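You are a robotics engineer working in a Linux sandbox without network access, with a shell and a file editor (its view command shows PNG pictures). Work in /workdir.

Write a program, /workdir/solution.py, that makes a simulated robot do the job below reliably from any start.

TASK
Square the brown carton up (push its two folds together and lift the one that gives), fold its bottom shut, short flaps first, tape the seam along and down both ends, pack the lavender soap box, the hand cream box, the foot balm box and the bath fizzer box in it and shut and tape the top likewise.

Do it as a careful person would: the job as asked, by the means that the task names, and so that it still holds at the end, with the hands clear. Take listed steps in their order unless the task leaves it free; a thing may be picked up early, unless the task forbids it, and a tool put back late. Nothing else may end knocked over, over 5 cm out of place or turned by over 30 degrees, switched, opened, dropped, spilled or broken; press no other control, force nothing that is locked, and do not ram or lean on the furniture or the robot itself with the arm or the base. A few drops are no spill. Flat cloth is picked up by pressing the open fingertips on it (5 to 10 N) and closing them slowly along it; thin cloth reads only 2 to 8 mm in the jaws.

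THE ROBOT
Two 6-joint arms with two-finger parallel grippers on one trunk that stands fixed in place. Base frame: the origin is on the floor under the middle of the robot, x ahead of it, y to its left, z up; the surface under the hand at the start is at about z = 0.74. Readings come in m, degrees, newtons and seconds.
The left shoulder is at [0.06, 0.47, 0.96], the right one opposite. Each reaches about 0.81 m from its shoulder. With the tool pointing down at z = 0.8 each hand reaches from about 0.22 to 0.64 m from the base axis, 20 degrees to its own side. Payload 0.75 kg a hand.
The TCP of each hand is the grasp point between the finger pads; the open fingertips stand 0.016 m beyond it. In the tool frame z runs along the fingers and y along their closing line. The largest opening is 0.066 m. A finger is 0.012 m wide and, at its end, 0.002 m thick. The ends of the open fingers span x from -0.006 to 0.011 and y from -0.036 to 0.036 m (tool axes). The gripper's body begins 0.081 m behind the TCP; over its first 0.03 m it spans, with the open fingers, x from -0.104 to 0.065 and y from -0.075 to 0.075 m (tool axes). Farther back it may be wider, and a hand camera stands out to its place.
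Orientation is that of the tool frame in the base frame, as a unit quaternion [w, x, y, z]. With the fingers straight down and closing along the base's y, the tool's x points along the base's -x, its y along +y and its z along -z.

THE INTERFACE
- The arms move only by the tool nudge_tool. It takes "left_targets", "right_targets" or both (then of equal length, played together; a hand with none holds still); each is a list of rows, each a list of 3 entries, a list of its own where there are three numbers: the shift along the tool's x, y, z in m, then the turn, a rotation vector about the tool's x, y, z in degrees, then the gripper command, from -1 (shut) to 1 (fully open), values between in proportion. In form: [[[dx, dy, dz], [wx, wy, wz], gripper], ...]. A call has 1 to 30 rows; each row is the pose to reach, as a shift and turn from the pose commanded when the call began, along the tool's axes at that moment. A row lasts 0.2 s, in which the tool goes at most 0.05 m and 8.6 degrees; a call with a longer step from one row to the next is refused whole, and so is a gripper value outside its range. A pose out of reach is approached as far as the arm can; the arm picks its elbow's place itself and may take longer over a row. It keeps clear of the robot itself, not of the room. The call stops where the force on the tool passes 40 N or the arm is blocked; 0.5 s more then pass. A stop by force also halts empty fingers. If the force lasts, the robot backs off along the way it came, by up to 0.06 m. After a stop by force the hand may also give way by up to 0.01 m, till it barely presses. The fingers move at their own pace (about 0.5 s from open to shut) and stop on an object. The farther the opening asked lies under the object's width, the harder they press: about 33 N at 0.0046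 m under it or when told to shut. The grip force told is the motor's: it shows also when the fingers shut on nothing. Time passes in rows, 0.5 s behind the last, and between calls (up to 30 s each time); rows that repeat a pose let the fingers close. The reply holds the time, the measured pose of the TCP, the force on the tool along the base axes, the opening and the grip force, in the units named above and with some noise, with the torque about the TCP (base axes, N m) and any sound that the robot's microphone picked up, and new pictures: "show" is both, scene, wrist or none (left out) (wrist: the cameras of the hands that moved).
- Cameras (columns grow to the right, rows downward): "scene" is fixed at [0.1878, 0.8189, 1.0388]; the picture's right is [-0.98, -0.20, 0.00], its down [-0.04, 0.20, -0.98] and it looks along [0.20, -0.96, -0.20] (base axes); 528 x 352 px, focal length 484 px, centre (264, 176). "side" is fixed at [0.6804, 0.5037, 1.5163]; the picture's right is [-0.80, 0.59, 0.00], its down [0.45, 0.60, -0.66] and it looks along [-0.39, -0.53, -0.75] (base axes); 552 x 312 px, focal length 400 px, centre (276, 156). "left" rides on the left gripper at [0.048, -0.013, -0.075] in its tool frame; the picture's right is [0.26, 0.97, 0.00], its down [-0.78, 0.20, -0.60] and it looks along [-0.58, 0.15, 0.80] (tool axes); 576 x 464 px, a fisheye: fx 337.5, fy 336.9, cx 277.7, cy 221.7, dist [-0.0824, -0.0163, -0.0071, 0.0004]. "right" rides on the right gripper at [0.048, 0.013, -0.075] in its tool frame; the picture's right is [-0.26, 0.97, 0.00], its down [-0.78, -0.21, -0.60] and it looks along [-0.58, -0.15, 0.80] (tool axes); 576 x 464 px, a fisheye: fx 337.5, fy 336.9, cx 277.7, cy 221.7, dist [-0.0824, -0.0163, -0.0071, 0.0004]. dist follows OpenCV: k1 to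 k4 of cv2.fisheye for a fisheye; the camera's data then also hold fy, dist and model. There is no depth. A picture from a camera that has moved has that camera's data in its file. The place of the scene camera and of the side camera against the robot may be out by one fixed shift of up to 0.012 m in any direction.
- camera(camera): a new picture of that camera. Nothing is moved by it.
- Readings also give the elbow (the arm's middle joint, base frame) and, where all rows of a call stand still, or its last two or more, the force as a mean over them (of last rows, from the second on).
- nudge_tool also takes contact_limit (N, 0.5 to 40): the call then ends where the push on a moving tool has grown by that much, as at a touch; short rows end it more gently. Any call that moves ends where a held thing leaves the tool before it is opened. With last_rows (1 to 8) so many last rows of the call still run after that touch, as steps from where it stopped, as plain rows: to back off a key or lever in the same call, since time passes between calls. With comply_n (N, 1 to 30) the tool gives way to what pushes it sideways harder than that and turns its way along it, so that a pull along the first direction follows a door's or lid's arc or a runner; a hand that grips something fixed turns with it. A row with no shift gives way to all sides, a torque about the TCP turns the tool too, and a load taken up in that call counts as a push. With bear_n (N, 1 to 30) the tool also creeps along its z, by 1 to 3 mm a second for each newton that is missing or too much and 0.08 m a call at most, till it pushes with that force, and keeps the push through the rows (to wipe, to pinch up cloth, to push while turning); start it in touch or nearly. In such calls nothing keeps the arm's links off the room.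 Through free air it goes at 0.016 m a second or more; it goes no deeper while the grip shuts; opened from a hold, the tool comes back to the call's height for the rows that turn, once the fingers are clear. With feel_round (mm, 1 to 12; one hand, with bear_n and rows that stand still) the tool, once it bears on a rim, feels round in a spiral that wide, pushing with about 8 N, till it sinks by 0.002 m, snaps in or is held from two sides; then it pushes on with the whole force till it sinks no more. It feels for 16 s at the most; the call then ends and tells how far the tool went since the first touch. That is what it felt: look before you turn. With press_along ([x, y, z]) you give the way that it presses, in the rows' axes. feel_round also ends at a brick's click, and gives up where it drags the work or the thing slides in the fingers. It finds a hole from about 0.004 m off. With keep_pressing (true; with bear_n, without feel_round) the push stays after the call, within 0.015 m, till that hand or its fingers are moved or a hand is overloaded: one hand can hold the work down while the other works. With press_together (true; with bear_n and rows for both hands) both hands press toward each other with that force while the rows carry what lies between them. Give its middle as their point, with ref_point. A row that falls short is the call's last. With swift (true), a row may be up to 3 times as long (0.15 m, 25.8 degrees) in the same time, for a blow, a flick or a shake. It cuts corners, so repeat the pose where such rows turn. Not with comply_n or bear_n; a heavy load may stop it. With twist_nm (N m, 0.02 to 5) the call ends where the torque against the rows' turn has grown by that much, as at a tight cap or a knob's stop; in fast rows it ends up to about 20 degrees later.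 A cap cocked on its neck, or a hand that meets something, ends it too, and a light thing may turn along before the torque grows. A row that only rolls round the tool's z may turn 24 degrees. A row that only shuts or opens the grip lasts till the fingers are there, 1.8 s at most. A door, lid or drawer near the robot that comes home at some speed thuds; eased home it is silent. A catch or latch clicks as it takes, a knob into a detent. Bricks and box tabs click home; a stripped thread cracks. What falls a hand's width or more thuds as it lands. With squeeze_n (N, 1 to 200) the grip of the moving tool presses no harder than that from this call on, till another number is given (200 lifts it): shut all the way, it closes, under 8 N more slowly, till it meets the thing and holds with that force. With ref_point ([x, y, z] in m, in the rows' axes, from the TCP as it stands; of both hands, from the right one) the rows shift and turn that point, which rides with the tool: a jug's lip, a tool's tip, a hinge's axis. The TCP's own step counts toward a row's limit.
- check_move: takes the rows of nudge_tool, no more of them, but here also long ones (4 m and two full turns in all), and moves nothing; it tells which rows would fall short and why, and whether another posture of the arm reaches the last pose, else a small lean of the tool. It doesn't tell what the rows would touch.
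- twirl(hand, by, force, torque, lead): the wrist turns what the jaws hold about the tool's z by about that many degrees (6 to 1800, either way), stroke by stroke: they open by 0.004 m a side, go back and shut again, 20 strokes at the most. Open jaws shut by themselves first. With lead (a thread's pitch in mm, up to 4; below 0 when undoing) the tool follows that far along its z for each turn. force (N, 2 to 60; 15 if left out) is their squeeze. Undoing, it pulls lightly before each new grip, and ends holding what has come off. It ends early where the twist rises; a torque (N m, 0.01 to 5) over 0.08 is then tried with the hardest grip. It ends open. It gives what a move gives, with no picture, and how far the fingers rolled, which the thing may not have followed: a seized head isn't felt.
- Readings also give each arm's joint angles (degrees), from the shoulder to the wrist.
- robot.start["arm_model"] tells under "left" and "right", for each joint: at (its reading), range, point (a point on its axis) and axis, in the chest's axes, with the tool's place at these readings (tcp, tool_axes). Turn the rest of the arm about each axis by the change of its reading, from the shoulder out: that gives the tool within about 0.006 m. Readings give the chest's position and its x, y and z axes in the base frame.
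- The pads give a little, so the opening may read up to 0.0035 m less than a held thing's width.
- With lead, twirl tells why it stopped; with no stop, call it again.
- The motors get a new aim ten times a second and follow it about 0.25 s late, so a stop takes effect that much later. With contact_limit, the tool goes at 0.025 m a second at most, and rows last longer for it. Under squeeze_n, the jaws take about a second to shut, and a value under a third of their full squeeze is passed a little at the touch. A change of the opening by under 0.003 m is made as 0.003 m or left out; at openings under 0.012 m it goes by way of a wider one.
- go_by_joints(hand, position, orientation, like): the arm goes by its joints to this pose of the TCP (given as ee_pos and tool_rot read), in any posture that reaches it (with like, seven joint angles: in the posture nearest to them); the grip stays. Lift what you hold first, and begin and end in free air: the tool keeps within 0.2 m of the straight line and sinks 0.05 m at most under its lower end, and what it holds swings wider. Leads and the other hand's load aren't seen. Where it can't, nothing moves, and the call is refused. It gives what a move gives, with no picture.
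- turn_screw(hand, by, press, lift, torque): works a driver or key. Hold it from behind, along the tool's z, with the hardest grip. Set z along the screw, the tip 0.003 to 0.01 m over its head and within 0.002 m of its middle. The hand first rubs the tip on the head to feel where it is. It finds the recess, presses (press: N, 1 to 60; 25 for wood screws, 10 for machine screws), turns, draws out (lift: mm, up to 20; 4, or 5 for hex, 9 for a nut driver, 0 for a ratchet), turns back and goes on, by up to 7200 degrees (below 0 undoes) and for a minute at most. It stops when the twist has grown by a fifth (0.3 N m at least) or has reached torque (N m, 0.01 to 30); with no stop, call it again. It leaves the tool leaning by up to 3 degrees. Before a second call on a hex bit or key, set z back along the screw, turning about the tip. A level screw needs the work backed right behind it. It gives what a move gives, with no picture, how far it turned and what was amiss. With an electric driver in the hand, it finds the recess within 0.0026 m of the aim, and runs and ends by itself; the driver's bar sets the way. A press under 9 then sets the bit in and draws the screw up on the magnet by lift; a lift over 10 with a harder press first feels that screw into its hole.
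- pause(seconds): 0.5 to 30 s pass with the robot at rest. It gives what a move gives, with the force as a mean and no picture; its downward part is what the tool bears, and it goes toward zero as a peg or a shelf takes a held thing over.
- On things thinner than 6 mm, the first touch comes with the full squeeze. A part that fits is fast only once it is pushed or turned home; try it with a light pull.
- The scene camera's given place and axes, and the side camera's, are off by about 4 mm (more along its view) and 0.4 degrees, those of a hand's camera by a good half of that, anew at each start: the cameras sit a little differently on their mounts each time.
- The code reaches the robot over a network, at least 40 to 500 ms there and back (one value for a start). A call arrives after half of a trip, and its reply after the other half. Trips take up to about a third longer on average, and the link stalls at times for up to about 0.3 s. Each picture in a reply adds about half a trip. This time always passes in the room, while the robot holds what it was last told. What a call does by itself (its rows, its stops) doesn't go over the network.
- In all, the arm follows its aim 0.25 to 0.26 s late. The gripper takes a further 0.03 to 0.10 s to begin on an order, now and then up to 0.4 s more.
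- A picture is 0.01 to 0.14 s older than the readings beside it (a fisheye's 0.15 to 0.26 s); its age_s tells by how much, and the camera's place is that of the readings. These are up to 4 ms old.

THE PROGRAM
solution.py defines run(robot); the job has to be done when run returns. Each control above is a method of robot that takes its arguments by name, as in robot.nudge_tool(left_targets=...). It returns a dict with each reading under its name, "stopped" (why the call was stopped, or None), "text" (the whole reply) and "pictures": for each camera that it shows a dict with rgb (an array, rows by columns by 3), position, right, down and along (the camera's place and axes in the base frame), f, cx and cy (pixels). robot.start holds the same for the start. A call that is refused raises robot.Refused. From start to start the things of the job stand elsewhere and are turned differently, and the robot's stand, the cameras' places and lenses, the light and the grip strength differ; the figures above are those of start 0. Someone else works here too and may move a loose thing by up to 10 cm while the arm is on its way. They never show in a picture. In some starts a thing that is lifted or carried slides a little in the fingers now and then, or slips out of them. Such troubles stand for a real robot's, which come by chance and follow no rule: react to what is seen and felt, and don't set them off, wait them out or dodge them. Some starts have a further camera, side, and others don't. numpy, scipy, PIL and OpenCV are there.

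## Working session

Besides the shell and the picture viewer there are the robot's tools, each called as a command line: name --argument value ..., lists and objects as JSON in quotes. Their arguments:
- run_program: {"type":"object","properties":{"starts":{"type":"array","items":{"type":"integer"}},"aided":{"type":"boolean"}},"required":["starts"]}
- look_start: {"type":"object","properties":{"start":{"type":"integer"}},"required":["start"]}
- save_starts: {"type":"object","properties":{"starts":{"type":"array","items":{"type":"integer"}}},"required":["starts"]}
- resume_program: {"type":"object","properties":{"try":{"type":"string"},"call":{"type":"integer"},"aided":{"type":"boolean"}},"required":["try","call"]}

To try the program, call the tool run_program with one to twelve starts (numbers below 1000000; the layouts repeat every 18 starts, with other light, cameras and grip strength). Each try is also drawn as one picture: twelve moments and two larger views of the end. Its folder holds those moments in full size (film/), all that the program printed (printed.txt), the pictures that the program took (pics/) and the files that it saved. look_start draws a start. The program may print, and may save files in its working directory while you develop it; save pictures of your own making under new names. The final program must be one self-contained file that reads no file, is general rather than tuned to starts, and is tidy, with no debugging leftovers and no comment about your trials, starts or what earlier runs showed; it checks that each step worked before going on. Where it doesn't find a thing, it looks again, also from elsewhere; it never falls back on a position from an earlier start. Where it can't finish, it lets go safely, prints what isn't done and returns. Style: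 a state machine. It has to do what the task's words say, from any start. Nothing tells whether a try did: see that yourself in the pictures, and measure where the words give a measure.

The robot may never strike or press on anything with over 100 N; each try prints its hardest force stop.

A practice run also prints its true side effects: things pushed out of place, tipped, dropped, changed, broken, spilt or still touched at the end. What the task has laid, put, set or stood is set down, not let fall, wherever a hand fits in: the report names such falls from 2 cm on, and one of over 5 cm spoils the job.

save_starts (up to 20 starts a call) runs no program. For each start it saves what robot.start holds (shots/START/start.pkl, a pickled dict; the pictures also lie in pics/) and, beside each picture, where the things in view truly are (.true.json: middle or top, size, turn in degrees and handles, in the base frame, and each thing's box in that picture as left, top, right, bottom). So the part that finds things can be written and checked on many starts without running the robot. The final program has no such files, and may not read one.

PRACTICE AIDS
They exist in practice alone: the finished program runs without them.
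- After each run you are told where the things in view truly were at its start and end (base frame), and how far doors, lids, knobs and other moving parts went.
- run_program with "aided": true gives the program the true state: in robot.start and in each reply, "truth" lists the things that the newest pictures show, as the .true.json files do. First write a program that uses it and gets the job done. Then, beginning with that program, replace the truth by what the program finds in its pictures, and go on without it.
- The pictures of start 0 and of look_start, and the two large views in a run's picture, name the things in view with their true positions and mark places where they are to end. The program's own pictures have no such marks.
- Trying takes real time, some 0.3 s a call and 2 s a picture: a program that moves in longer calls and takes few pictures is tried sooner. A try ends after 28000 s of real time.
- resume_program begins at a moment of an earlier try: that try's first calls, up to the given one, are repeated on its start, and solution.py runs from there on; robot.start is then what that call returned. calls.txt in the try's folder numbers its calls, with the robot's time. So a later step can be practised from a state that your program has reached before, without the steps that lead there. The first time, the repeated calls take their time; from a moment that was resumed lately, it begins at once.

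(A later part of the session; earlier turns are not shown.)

```bash
cd /workdir && ls -la . src dev tmp | head -150
```

```text
.:
total 52
drwxr-xr-x 10 agent agent 4096 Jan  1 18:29 .
drwxr-xr-x 22 root  root  4096 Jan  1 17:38 ..
drwxr-xr-x  2 agent agent 4096 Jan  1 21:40 dev
drwxr-xr-x  2 agent agent 4096 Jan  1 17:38 pics
drwxr-xr-x 47 agent agent 4096 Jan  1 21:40 runs
drwxr-xr-x 20 agent agent 4096 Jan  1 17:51 shots
drwxr-xr-x  2 agent agent 4096 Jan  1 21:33 snaps
-rw-r--r--  1 agent agent   94 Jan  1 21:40 solution.py
drwxr-xr-x  2 agent agent 4096 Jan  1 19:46 src
drwxr-xr-x  3 agent agent 4096 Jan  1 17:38 start0
drwxr-xr-x  2 agent agent 4096 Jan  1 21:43 tmp

dev:
total 204
drwxr-xr-x  2 agent agent  4096 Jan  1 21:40 .
drwxr-xr-x 10 agent agent  4096 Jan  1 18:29 ..
-rw-r--r--  1 agent agent  1212 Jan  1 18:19 e1.py
-rw-r--r--  1 agent agent  3081 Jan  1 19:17 e10.py
-rw-r--r--  1 agent agent  1637 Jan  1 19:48 e11.py
-rw-r--r--  1 agent agent  3737 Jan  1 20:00 e12.py
-rw-r--r--  1 agent agent  1455 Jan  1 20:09 e13.py
-rw-r--r--  1 agent agent  1708 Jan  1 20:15 e14.py
-rw-r--r--  1 agent agent  1366 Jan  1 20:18 e15.py
-rw-r--r--  1 agent agent  1098 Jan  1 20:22 e16.py
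-rw-r--r--  1 agent agent   966 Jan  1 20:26 e17.py
-rw-r--r--  1 agent agent  1976 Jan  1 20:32 e18.py
-rw-r--r--  1 agent agent  1514 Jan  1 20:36 e19.py
-rw-r--r--  1 agent agent  2041 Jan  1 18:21 e2.py
-rw-r--r--  1 agent agent  1123 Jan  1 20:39 e20.py
-rw-r--r--  1 agent agent  1606 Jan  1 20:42 e21.py
-rw-r--r--  1 agent agent   582 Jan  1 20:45 e22.py
-rw-r--r--  1 agent agent   706 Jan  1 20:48 e23.py
-rw-r--r--  1 agent agent  1090 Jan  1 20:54 e24.py
-rw-r--r--  1 agent agent   552 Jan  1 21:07 e25.py
-rw-r--r--  1 agent agent  1325 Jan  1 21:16 e26.py
-rw-r--r--  1 agent agent   626 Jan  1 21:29 e27.py
-rw-r--r--  1 agent agent  2396 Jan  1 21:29 e28.py
-rw-r--r--  1 agent agent  1062 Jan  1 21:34 e29.py
-rw-r--r--  1 agent agent   260 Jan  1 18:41 e3.py
-rw-r--r--  1 agent agent   819 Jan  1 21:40 e30.py
-rw-r--r--  1 agent agent  1220 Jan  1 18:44 e4.py
-rw-r--r--  1 agent agent  1397 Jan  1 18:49 e5.py
-rw-r--r--  1 agent agent   557 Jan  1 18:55 e6.py
-rw-r--r--  1 agent agent  1486 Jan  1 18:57 e7.py
-rw-r--r--  1 agent agent  1056 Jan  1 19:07 e8.py
-rw-r--r--  1 agent agent   985 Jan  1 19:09 e9.py
-rw-r--r--  1 agent agent  2920 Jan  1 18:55 fake.py
-rw-r--r--  1 agent agent  1521 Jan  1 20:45 gunlab.py
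-rw-r--r--  1 agent agent  1999 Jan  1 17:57 kin.py
-rw-r--r--  1 agent agent  6248 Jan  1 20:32 lab.py
-rw-r--r--  1 agent agent  2070 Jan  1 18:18 pnp.py
-rw-r--r--  1 agent agent  5658 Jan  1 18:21 rig.py
-rw-r--r--  1 agent agent 37286 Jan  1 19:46 sol.py
-rw-r--r--  1 agent agent  1910 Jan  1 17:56 vis.py

src:
total 60
drwxr-xr-x  2 agent agent 4096 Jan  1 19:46 .
drwxr-xr-x 10 agent agent 4096 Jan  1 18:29 ..
-rw-r--r--  1 agent agent 5169 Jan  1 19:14 10_geometry.py
-rw-r--r--  1 agent agent 9290 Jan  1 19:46 20_motion.py
-rw-r--r--  1 agent agent 5698 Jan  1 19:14 25_space.py
-rw-r--r--  1 agent agent 4498 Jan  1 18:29 30_camera.py
-rw-r--r--  1 agent agent 6154 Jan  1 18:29 40_flat.py
-rw-r--r--  1 agent agent 3824 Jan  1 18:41 50_views.py
-rw-r--r--  1 agent agent 2653 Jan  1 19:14 80_job.py

tmp:
total 137800
drwxr-xr-x  2 agent agent     4096 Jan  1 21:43 .
drwxr-xr-x 10 agent agent     4096 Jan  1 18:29 ..
-rw-r--r--  1 agent agent 35610611 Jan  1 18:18 004_start10.pkl
-rw-r--r--  1 agent agent 35607475 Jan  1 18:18 004_start15.pkl
-rw-r--r--  1 agent agent 42137892 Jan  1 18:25 006_start1.pkl
-rw-r--r--  1 agent agent  2154454 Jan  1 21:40 a.png
-rw-r--r--  1 agent agent  1487666 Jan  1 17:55 b.png
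-rwxr-xr-x  1 agent agent       51 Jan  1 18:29 build.sh
-rw-r--r--  1 agent agent     1223 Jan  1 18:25 c1.py
-rw-r--r--  1 agent agent     2224 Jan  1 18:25 c2.py
-rw-r--r--  1 agent agent     2343 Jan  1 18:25 c3.py
-rw-r--r--  1 agent agent     1403 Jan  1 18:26 c4.py
-rw-r--r--  1 agent agent      629 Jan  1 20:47 crop.py
-rwxr-xr-x  1 agent agent      488 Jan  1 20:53 cropl.sh
-rw-r--r--  1 agent agent      772 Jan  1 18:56 g1.py
-rw-r--r--  1 agent agent     1039 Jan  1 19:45 k1.py
-rw-r--r--  1 agent agent      467 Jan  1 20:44 k2.py
-rw-r--r--  1 agent agent      635 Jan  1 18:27 kp.py
-rw-r--r--  1 agent agent     1854 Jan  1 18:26 lag.py
-rw-r--r--  1 agent agent  3317563 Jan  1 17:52 m_left0.png
-rw-r--r--  1 agent agent  3402594 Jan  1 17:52 m_left1.png
-rw-r--r--  1 agent agent  3297444 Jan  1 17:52 m_right0.png
-rw-r--r--  1 agent agent  3379637 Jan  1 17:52 m_right1.png
-rw-r--r--  1 agent agent  2722110 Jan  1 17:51 m_scene0.png
-rw-r--r--  1 agent agent  2662413 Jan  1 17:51 m_scene1.png
-rw-r--r--  1 agent agent  2566435 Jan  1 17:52 m_side0.png
-rw-r--r--  1 agent agent  2632656 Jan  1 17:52 m_side1.png
-rw-r--r--  1 agent agent      609 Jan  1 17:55 mont.py
-rw-r--r--  1 agent agent     3888 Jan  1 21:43 o.txt
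-rwxr-xr-x  1 agent agent      215 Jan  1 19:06 out.sh
-rw-r--r--  1 agent agent     1712 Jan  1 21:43 scan1.py
-rw-r--r--  1 agent agent      780 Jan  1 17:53 summ.py
-rw-r--r--  1 agent agent      949 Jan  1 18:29 t1.py
-rw-r--r--  1 agent agent      826 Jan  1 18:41 t2.py
-rw-r--r--  1 agent agent     1163 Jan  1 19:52 t3.py
-rwxr-xr-x  1 agent agent      142 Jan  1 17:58 use.sh
```

```bash
cd /workdir && cat src/10_geometry.py src/20_motion.py
```

```text
import re

import cv2
import numpy as np
from scipy.ndimage import map_coordinates
from scipy.optimize import least_squares, minimize
from scipy.spatial import cKDTree
from scipy.spatial.transform import Rotation

TABLE = 0.74
HANDS = ("left", "right")


class Trouble(Exception):
    """A step did not work and cannot be put right where it stands."""


# ---------------------------------------------------------------- geometry

def vec(*values):
    return np.array(values, float)


def unit(v):
    return v / np.linalg.norm(v, axis=-1, keepdims=True)


def wrap(angle):
    return (angle + 180) % 360 - 180


def cos_sin(angle):
    return np.cos(np.radians(angle)), np.sin(np.radians(angle))


def rot_x(angle):
    c, s = cos_sin(angle)
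    return np.array([[1, 0, 0], [0, c, -s], [0, s, c]])


def rot_y(angle):
    c, s = cos_sin(angle)
    return np.array([[c, 0, s], [0, 1, 0], [-s, 0, c]])


def rot_z(angle):
    c, s = cos_sin(angle)
    return np.array([[c, -s, 0], [s, c, 0], [0, 0, 1]])


def from_rotvec(v):
    return Rotation.from_rotvec(v, degrees=True).as_matrix()


def to_rotvec(R):
    return Rotation.from_matrix(R).as_rotvec(degrees=True)


class Pose:
    """A rigid placement. pose @ pose composes, pose @ points maps points."""

    def __init__(self, p=(0, 0, 0), R=None):
        self.p = np.array(p, float)
        self.R = np.eye(3) if R is None else R

    def __matmul__(self, other):
        if isinstance(other, Pose):
            return Pose(self.p + self.R @ other.p, self.R @ other.R)
        return self.p + np.asarray(other, float) @ self.R.T

    def inv(self):
        return Pose(-self.R.T @ self.p, self.R.T)

    def shifted(self, *shift):
        return Pose(self.p + np.ravel(shift), self.R)

    def toward(self, other, t):
        return Pose(self.p + t * (other.p - self.p), self.R @ from_rotvec(t * to_rotvec(self.R.T @ other.R)))

    def gap(self, other):
        """Distance and angle to another pose."""
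        return np.linalg.norm(other.p - self.p), np.linalg.norm(to_rotvec(self.R.T @ other.R))

    @property
    def yaw(self):
        return np.degrees(np.arctan2(self.R[1, 0], self.R[0, 0]))


def on_table(x, y, yaw):
    return Pose((x, y, TABLE), rot_z(yaw))


def aim(heading, tilt=0.0, roll=0.0):
    """Tool axes: fingers tilted from straight down toward a heading, then rolled about themselves."""
    return rot_z(heading) @ rot_y(-tilt) @ np.diag([-1.0, 1, -1]) @ rot_z(roll)


def placed(point, R, at):
    """The tool pose that brings a point of the tool to a place."""
    return Pose(np.array(at, float) - R @ np.array(point, float), R)


# -------------------------------------------------------------- kinematics

SHOULDER = {"left": vec(0.06, 0.47, 0.96), "right": vec(0.06, -0.47, 0.96)}
JOINT_SIGN = {"left": vec(-1, 1, 1, -1, 1, -1), "right": vec(1, 1, 1, 1, 1, 1)}
JOINT_RANGE = np.array([[-175, 175], [-104, 70], [2, 178], [-175, 175], [-105, 126], [-175, 175]], float)
UPPER_ARM, FOREARM, HAND = vec(0.06, 0, 0.3), 0.3, 0.2


def links(hand, q):
    """Elbow, wrist and tool pose at these joint angles."""
    elbow = SHOULDER[hand] + rot_z(q[0]) @ rot_y(q[1]) @ UPPER_ARM
    forearm = rot_z(q[0]) @ rot_y(q[1] + q[2])
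    wrist = elbow + FOREARM * forearm[:, 2]
    R = forearm @ rot_z(q[3]) @ rot_y(q[4]) @ rot_z(q[5])
    return elbow, wrist, Pose(wrist + HAND * R[:, 2], R)


def forward(hand, q):
    return links(hand, q)[2]


def inverse(hand, pose, near=None):
    """Joint angles for a tool pose, in the posture nearest to `near`; None if out of reach."""
    w = pose.p - HAND * pose.R[:, 2] - SHOULDER[hand]
    upper, span = np.linalg.norm(UPPER_ARM), np.linalg.norm(w)
    if not 0.05 < span < upper + FOREARM - 1e-3:
        return None
    crook = np.arctan2(UPPER_ARM[0], UPPER_ARM[2])
    at_shoulder = np.arccos((upper ** 2 + span ** 2 - FOREARM ** 2) / (2 * upper * span))
    at_elbow = np.arccos((upper ** 2 + FOREARM ** 2 - span ** 2) / (2 * upper * FOREARM))
    arm = np.degrees([np.arctan2(w[1], w[0]),
                      np.arctan2(np.hypot(w[0], w[1]), w[2]) - at_shoulder - crook,
                      np.pi - at_elbow + crook])
    M = (rot_z(arm[0]) @ rot_y(arm[1] + arm[2])).T @ pose.R
    wrist = np.degrees([np.arctan2(M[1, 2], M[0, 2]), np.arccos(np.clip(M[2, 2], -1, 1)), np.arctan2(M[2, 1], -M[2, 0])])
    if near is None:
        return np.r_[arm, wrist]
    postures = [np.r_[arm, near[3:] + wrap(x - near[3:])] for x in (wrist, wrist * (1, -1, 1) + (180, 0, 180))]
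    return min(postures, key=lambda q: np.abs(q - near).sum())


def joint_margin(q):
    """Degrees left to the nearest joint stop."""
    return -99.0 if q is None else min((q - JOINT_RANGE[:, 0]).min(), (JOINT_RANGE[:, 1] - q).min())


def gravity_load(hand, q):
    """The arm's own weight as torque about the shoulder and the elbow."""
    elbow, wrist, tool = links(hand, q)
    out = vec(*cos_sin(q[0]), 0)
    masses = [(0.8, (SHOULDER[hand] + elbow) / 2), (0.7, (elbow + wrist) / 2), (0.9, wrist + 0.08 * tool.R[:, 2])]
    return (9.8 * sum(m * (c - SHOULDER[hand]) @ out for m, c in masses),
            9.8 * sum(m * (c - elbow) @ out for m, c in masses[1:]))


# ------------------------------------------------------------------ motion

ROW_TIME, ROW_SHIFT, ROW_TURN = 0.2, 0.04, 6.5
OPEN, SHUT = 0.066, 0.0
FINGERTIP = vec(0.004, 0, 0.016)
JOINT_STIFFNESS = vec(1.25, 4.0, 3.5, 0.7, 1.5, 0.5)  # N m a degree


class Arm:
    """One arm. Poses are true ones; `errors` tells how the motors' readings differ from them."""

    def __init__(self, hand, reply):
        self.hand = hand
        self.errors = np.zeros(15)
        self.reply = reply
        self.sent = self.read_pose()
        self.opening = OPEN
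        self.load = np.zeros((0, 3))
        self.trim = np.zeros(6)
        self.drift = np.zeros(6)
        self.q = self.joints()

    def read_pose(self):
        w, x, y, z = self.reply[self.hand + "_tool_rot"]
        return Pose(self.reply[self.hand + "_ee_pos"], Rotation.from_quat([x, y, z, w]).as_matrix())

    def read_joints(self):
        told = np.delete(self.reply[self.hand + "_joint angles"], 2) * JOINT_SIGN[self.hand]
        q = inverse(self.hand, self.read_pose(), told)
        return q if q is not None and np.abs(q - told).max() < 1 else told

    def joints(self):
        return self.read_joints() + self.errors[:6]

    def place(self, q):
        return forward(self.hand, q).shifted(self.errors[6:9])

    def solve(self, pose, near=None):
        return inverse(self.hand, pose.shifted(-self.errors[6:9]), near)

    @property
    def pose(self):
        """Where the tool is."""
        return self.place(self.joints())

    @property
    def target(self):
        """Where the tool was last asked to be."""
        return self.place(self.q)

    @property
    def width(self):
        return self.reply[self.hand + "_width"]

    @property
    def force(self):
        return np.array(self.reply[self.hand + "_ft_force"])

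    def pushing(self, pose, force, point=FINGERTIP):
        """The pose to ask for so that the soft joints, held at `pose`, push with this force at a point of the tool."""
        q = self.solve(pose, self.q)
        if q is None:
            return pose
        slopes = np.array([self.place(q + e) @ point - pose @ point for e in 0.01 * np.eye(6)]) / np.radians(0.01)
        return self.place(q + slopes @ force / JOINT_STIFFNESS)

    def lag(self, q):
        """How far the joints are expected to rest from their command, by weight and friction."""
        shoulder, elbow = gravity_load(self.hand, q)
        sag = vec(0, 0.09 * shoulder - 0.05, -0.07 * elbow, 0.3, 0.2, -0.1)
        friction = vec(0.05, 0.15 + 0.05 * abs(shoulder), 0.2, 0.1, 0.15, 0.1)
        return sag - friction * self.drift

    def command(self, q):
        """The pose to send so that the joints come to q."""
        self.drift = np.clip(self.drift + (q - self.q) / 0.25, -1, 1)
        self.q = q
        return forward(self.hand, q - self.errors[:6] - self.lag(q) + self.trim)

    def halted(self, sent):
        """Take over the pose at which a call was stopped."""
        self.sent = sent
        q = inverse(self.hand, sent, self.read_joints())
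        q = (self.read_joints() if q is None else q) + self.errors[:6] - self.trim
        self.q = q + self.lag(q)


class Rig:
    """The two arms and their cameras."""

    def __init__(self, robot):
        self.robot = robot
        self.arms = {hand: Arm(hand, robot.start) for hand in HANDS}
        self.left, self.right = self.arms["left"], self.arms["right"]
        self.mounts = {hand: self.arms[hand].read_pose().inv() @ camera_pose(robot.start["pictures"][hand])
                       for hand in HANDS}

    def call(self, name, **arguments):
        reply = getattr(self.robot, name)(**arguments)
        for arm in self.arms.values():
            if arm.hand + "_ee_pos" in reply:
                arm.reply = reply
        return reply

    def wait(self, seconds=0.5):
        self.call("pause", seconds=seconds)

    def look(self, hand):
        """A picture from a hand's camera."""
        arm = self.arms[hand]
        picture = self.call("camera", camera=hand)["pictures"][hand]
        return View(picture, hand, arm.read_joints(), arm.read_pose().inv() @ camera_pose(picture), arm.errors)

    def play(self, tracks, **options):
        """Run rows of (joints, opening) for one or both hands. Returns why it stopped, or None."""
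        count = len(next(iter(tracks.values())))
        for first in range(0, count, 24):
            rows, sent = {}, {}
            for hand, track in tracks.items():
                arm, part = self.arms[hand], track[first:first + 24]
                sent[hand] = [arm.sent] + [arm.command(q) for q, _ in part]
                steps = [arm.sent.inv() @ pose for pose in sent[hand][1:]]
                rows[hand + "_targets"] = [[s.p.tolist(), to_rotvec(s.R).tolist(), float(np.clip(2 * w / OPEN - 1, -1, 1))]
                                           for s, (_, w) in zip(steps, part)]
                arm.sent, arm.opening = sent[hand][-1], part[-1][1]
            reply = self.call("nudge_tool", **rows, **options)
            if reply["stopped"]:
                for hand in tracks:
                    self.arms[hand].halted(self.stopped_at(self.arms[hand], sent[hand], reply["text"]))
                return reply["stopped"]
        return None

    @staticmethod
    def stopped_at(arm, poses, text):
        """The commanded pose after a stop: the measured one, or the point on the rows' line nearest to it."""
        here = arm.read_pose()
        row = re.search(r"in row (\d+)", text)
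        if "on the row's line" not in text or not row:
            return here
        poses, nearest = poses[:int(row.group(1)) + 1], []
        for a, b in zip(poses, poses[1:]):
            step = b.p - a.p
            nearest.append(a.toward(b, np.clip((here.p - a.p) @ step / (step @ step + 1e-12), 0, 1)))
        return min(nearest, key=lambda pose: np.linalg.norm(pose.p - here.p))

    def move(self, left=None, right=None, speed=0.12, turn=30.0, hold=0, opening=None, **options):
        """Straight lines through poses (one, or a list) for one or both hands, in step with each other."""
        paths = {hand: path if isinstance(path, list) else [path]
                 for hand, path in zip(HANDS, (left, right)) if path is not None}
        tracks = {hand: [] for hand in paths}
        last = {hand: self.arms[hand].target for hand in paths}
        for k in range(max(map(len, paths.values()))):
            goal = {hand: path[min(k, len(path) - 1)] for hand, path in paths.items()}
            distance, angle = np.max([last[hand].gap(goal[hand]) for hand in paths], axis=0)
            count = max(1, int(np.ceil(max(distance / min(speed * ROW_TIME, ROW_SHIFT * 0.8),
                                           angle / min(turn * ROW_TIME, ROW_TURN)) - 1e-3)))
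            for hand, track in tracks.items():
                arm = self.arms[hand]
                for i in range(count):
                    q = arm.solve(last[hand].toward(goal[hand], (i + 1) / count), track[-1][0] if track else arm.q)
                    if joint_margin(q - arm.errors[:6] if q is not None else None) < 0:
                        raise Trouble(f"the {hand} hand cannot reach {np.round(goal[hand].p, 3)}")
                    track.append((q, arm.opening if opening is None else opening))
            last = goal
        return self.play({hand: track + track[-1:] * hold for hand, track in tracks.items()}, **options)

    def swing(self, hand, postures, pace=1.0, **options):
        """Go by the joints through these postures."""
        arm, track = self.arms[hand], []
        last = arm.q
        for q in postures:
            fine = [arm.place(last + (q - last) * t) for t in np.linspace(0, 1, 9)]
            distance, angle = 8 * np.max([a.gap(b) for a, b in zip(fine, fine[1:])], axis=0)
            count = int(np.ceil(max(distance / (ROW_SHIFT * 0.8), angle / ROW_TURN, np.abs(q - last).max() / 8, 1) / pace))
            track += [(last + (q - last) * (i + 1) / count, arm.opening) for i in range(count)]
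            last = q
        return self.play({hand: track}, **options)

    def grip(self, hand, opening, hold=4, **options):
        return self.play({hand: [(self.arms[hand].q, opening)] * hold}, **options)

    def settle(self, *hands, within=0.0015):
        """In free air: trim the command till the tool rests where it was asked to."""
        for _ in range(4):
            off = [self.arms[hand] for hand in hands]
            off = [arm for arm in off if np.any(np.array(arm.pose.gap(arm.target)) > (within, 0.7))]
            if not off:
                return
            for arm in off:
                arm.trim = np.clip(arm.trim + 0.8 * (arm.q - arm.joints()), -2.5, 2.5)
            self.play({arm.hand: [(arm.q, arm.opening)] * 2 for arm in off})

    def resync(self, hand):
        """In free air: make the commanded pose known again after a stop."""
        arm = self.arms[hand]
        arm.trim = np.zeros(6)
        arm.sent = arm.command(arm.q)
        x, y, z, w = Rotation.from_matrix(arm.sent.R).as_quat()
        like = np.insert((arm.q - arm.errors[:6]) * JOINT_SIGN[hand], 2, 0)
        self.call("go_by_joints", hand=hand, position=arm.sent.p.tolist(),
                  orientation=[float(v) for v in (w, x, y, z)], like=like.tolist())
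```

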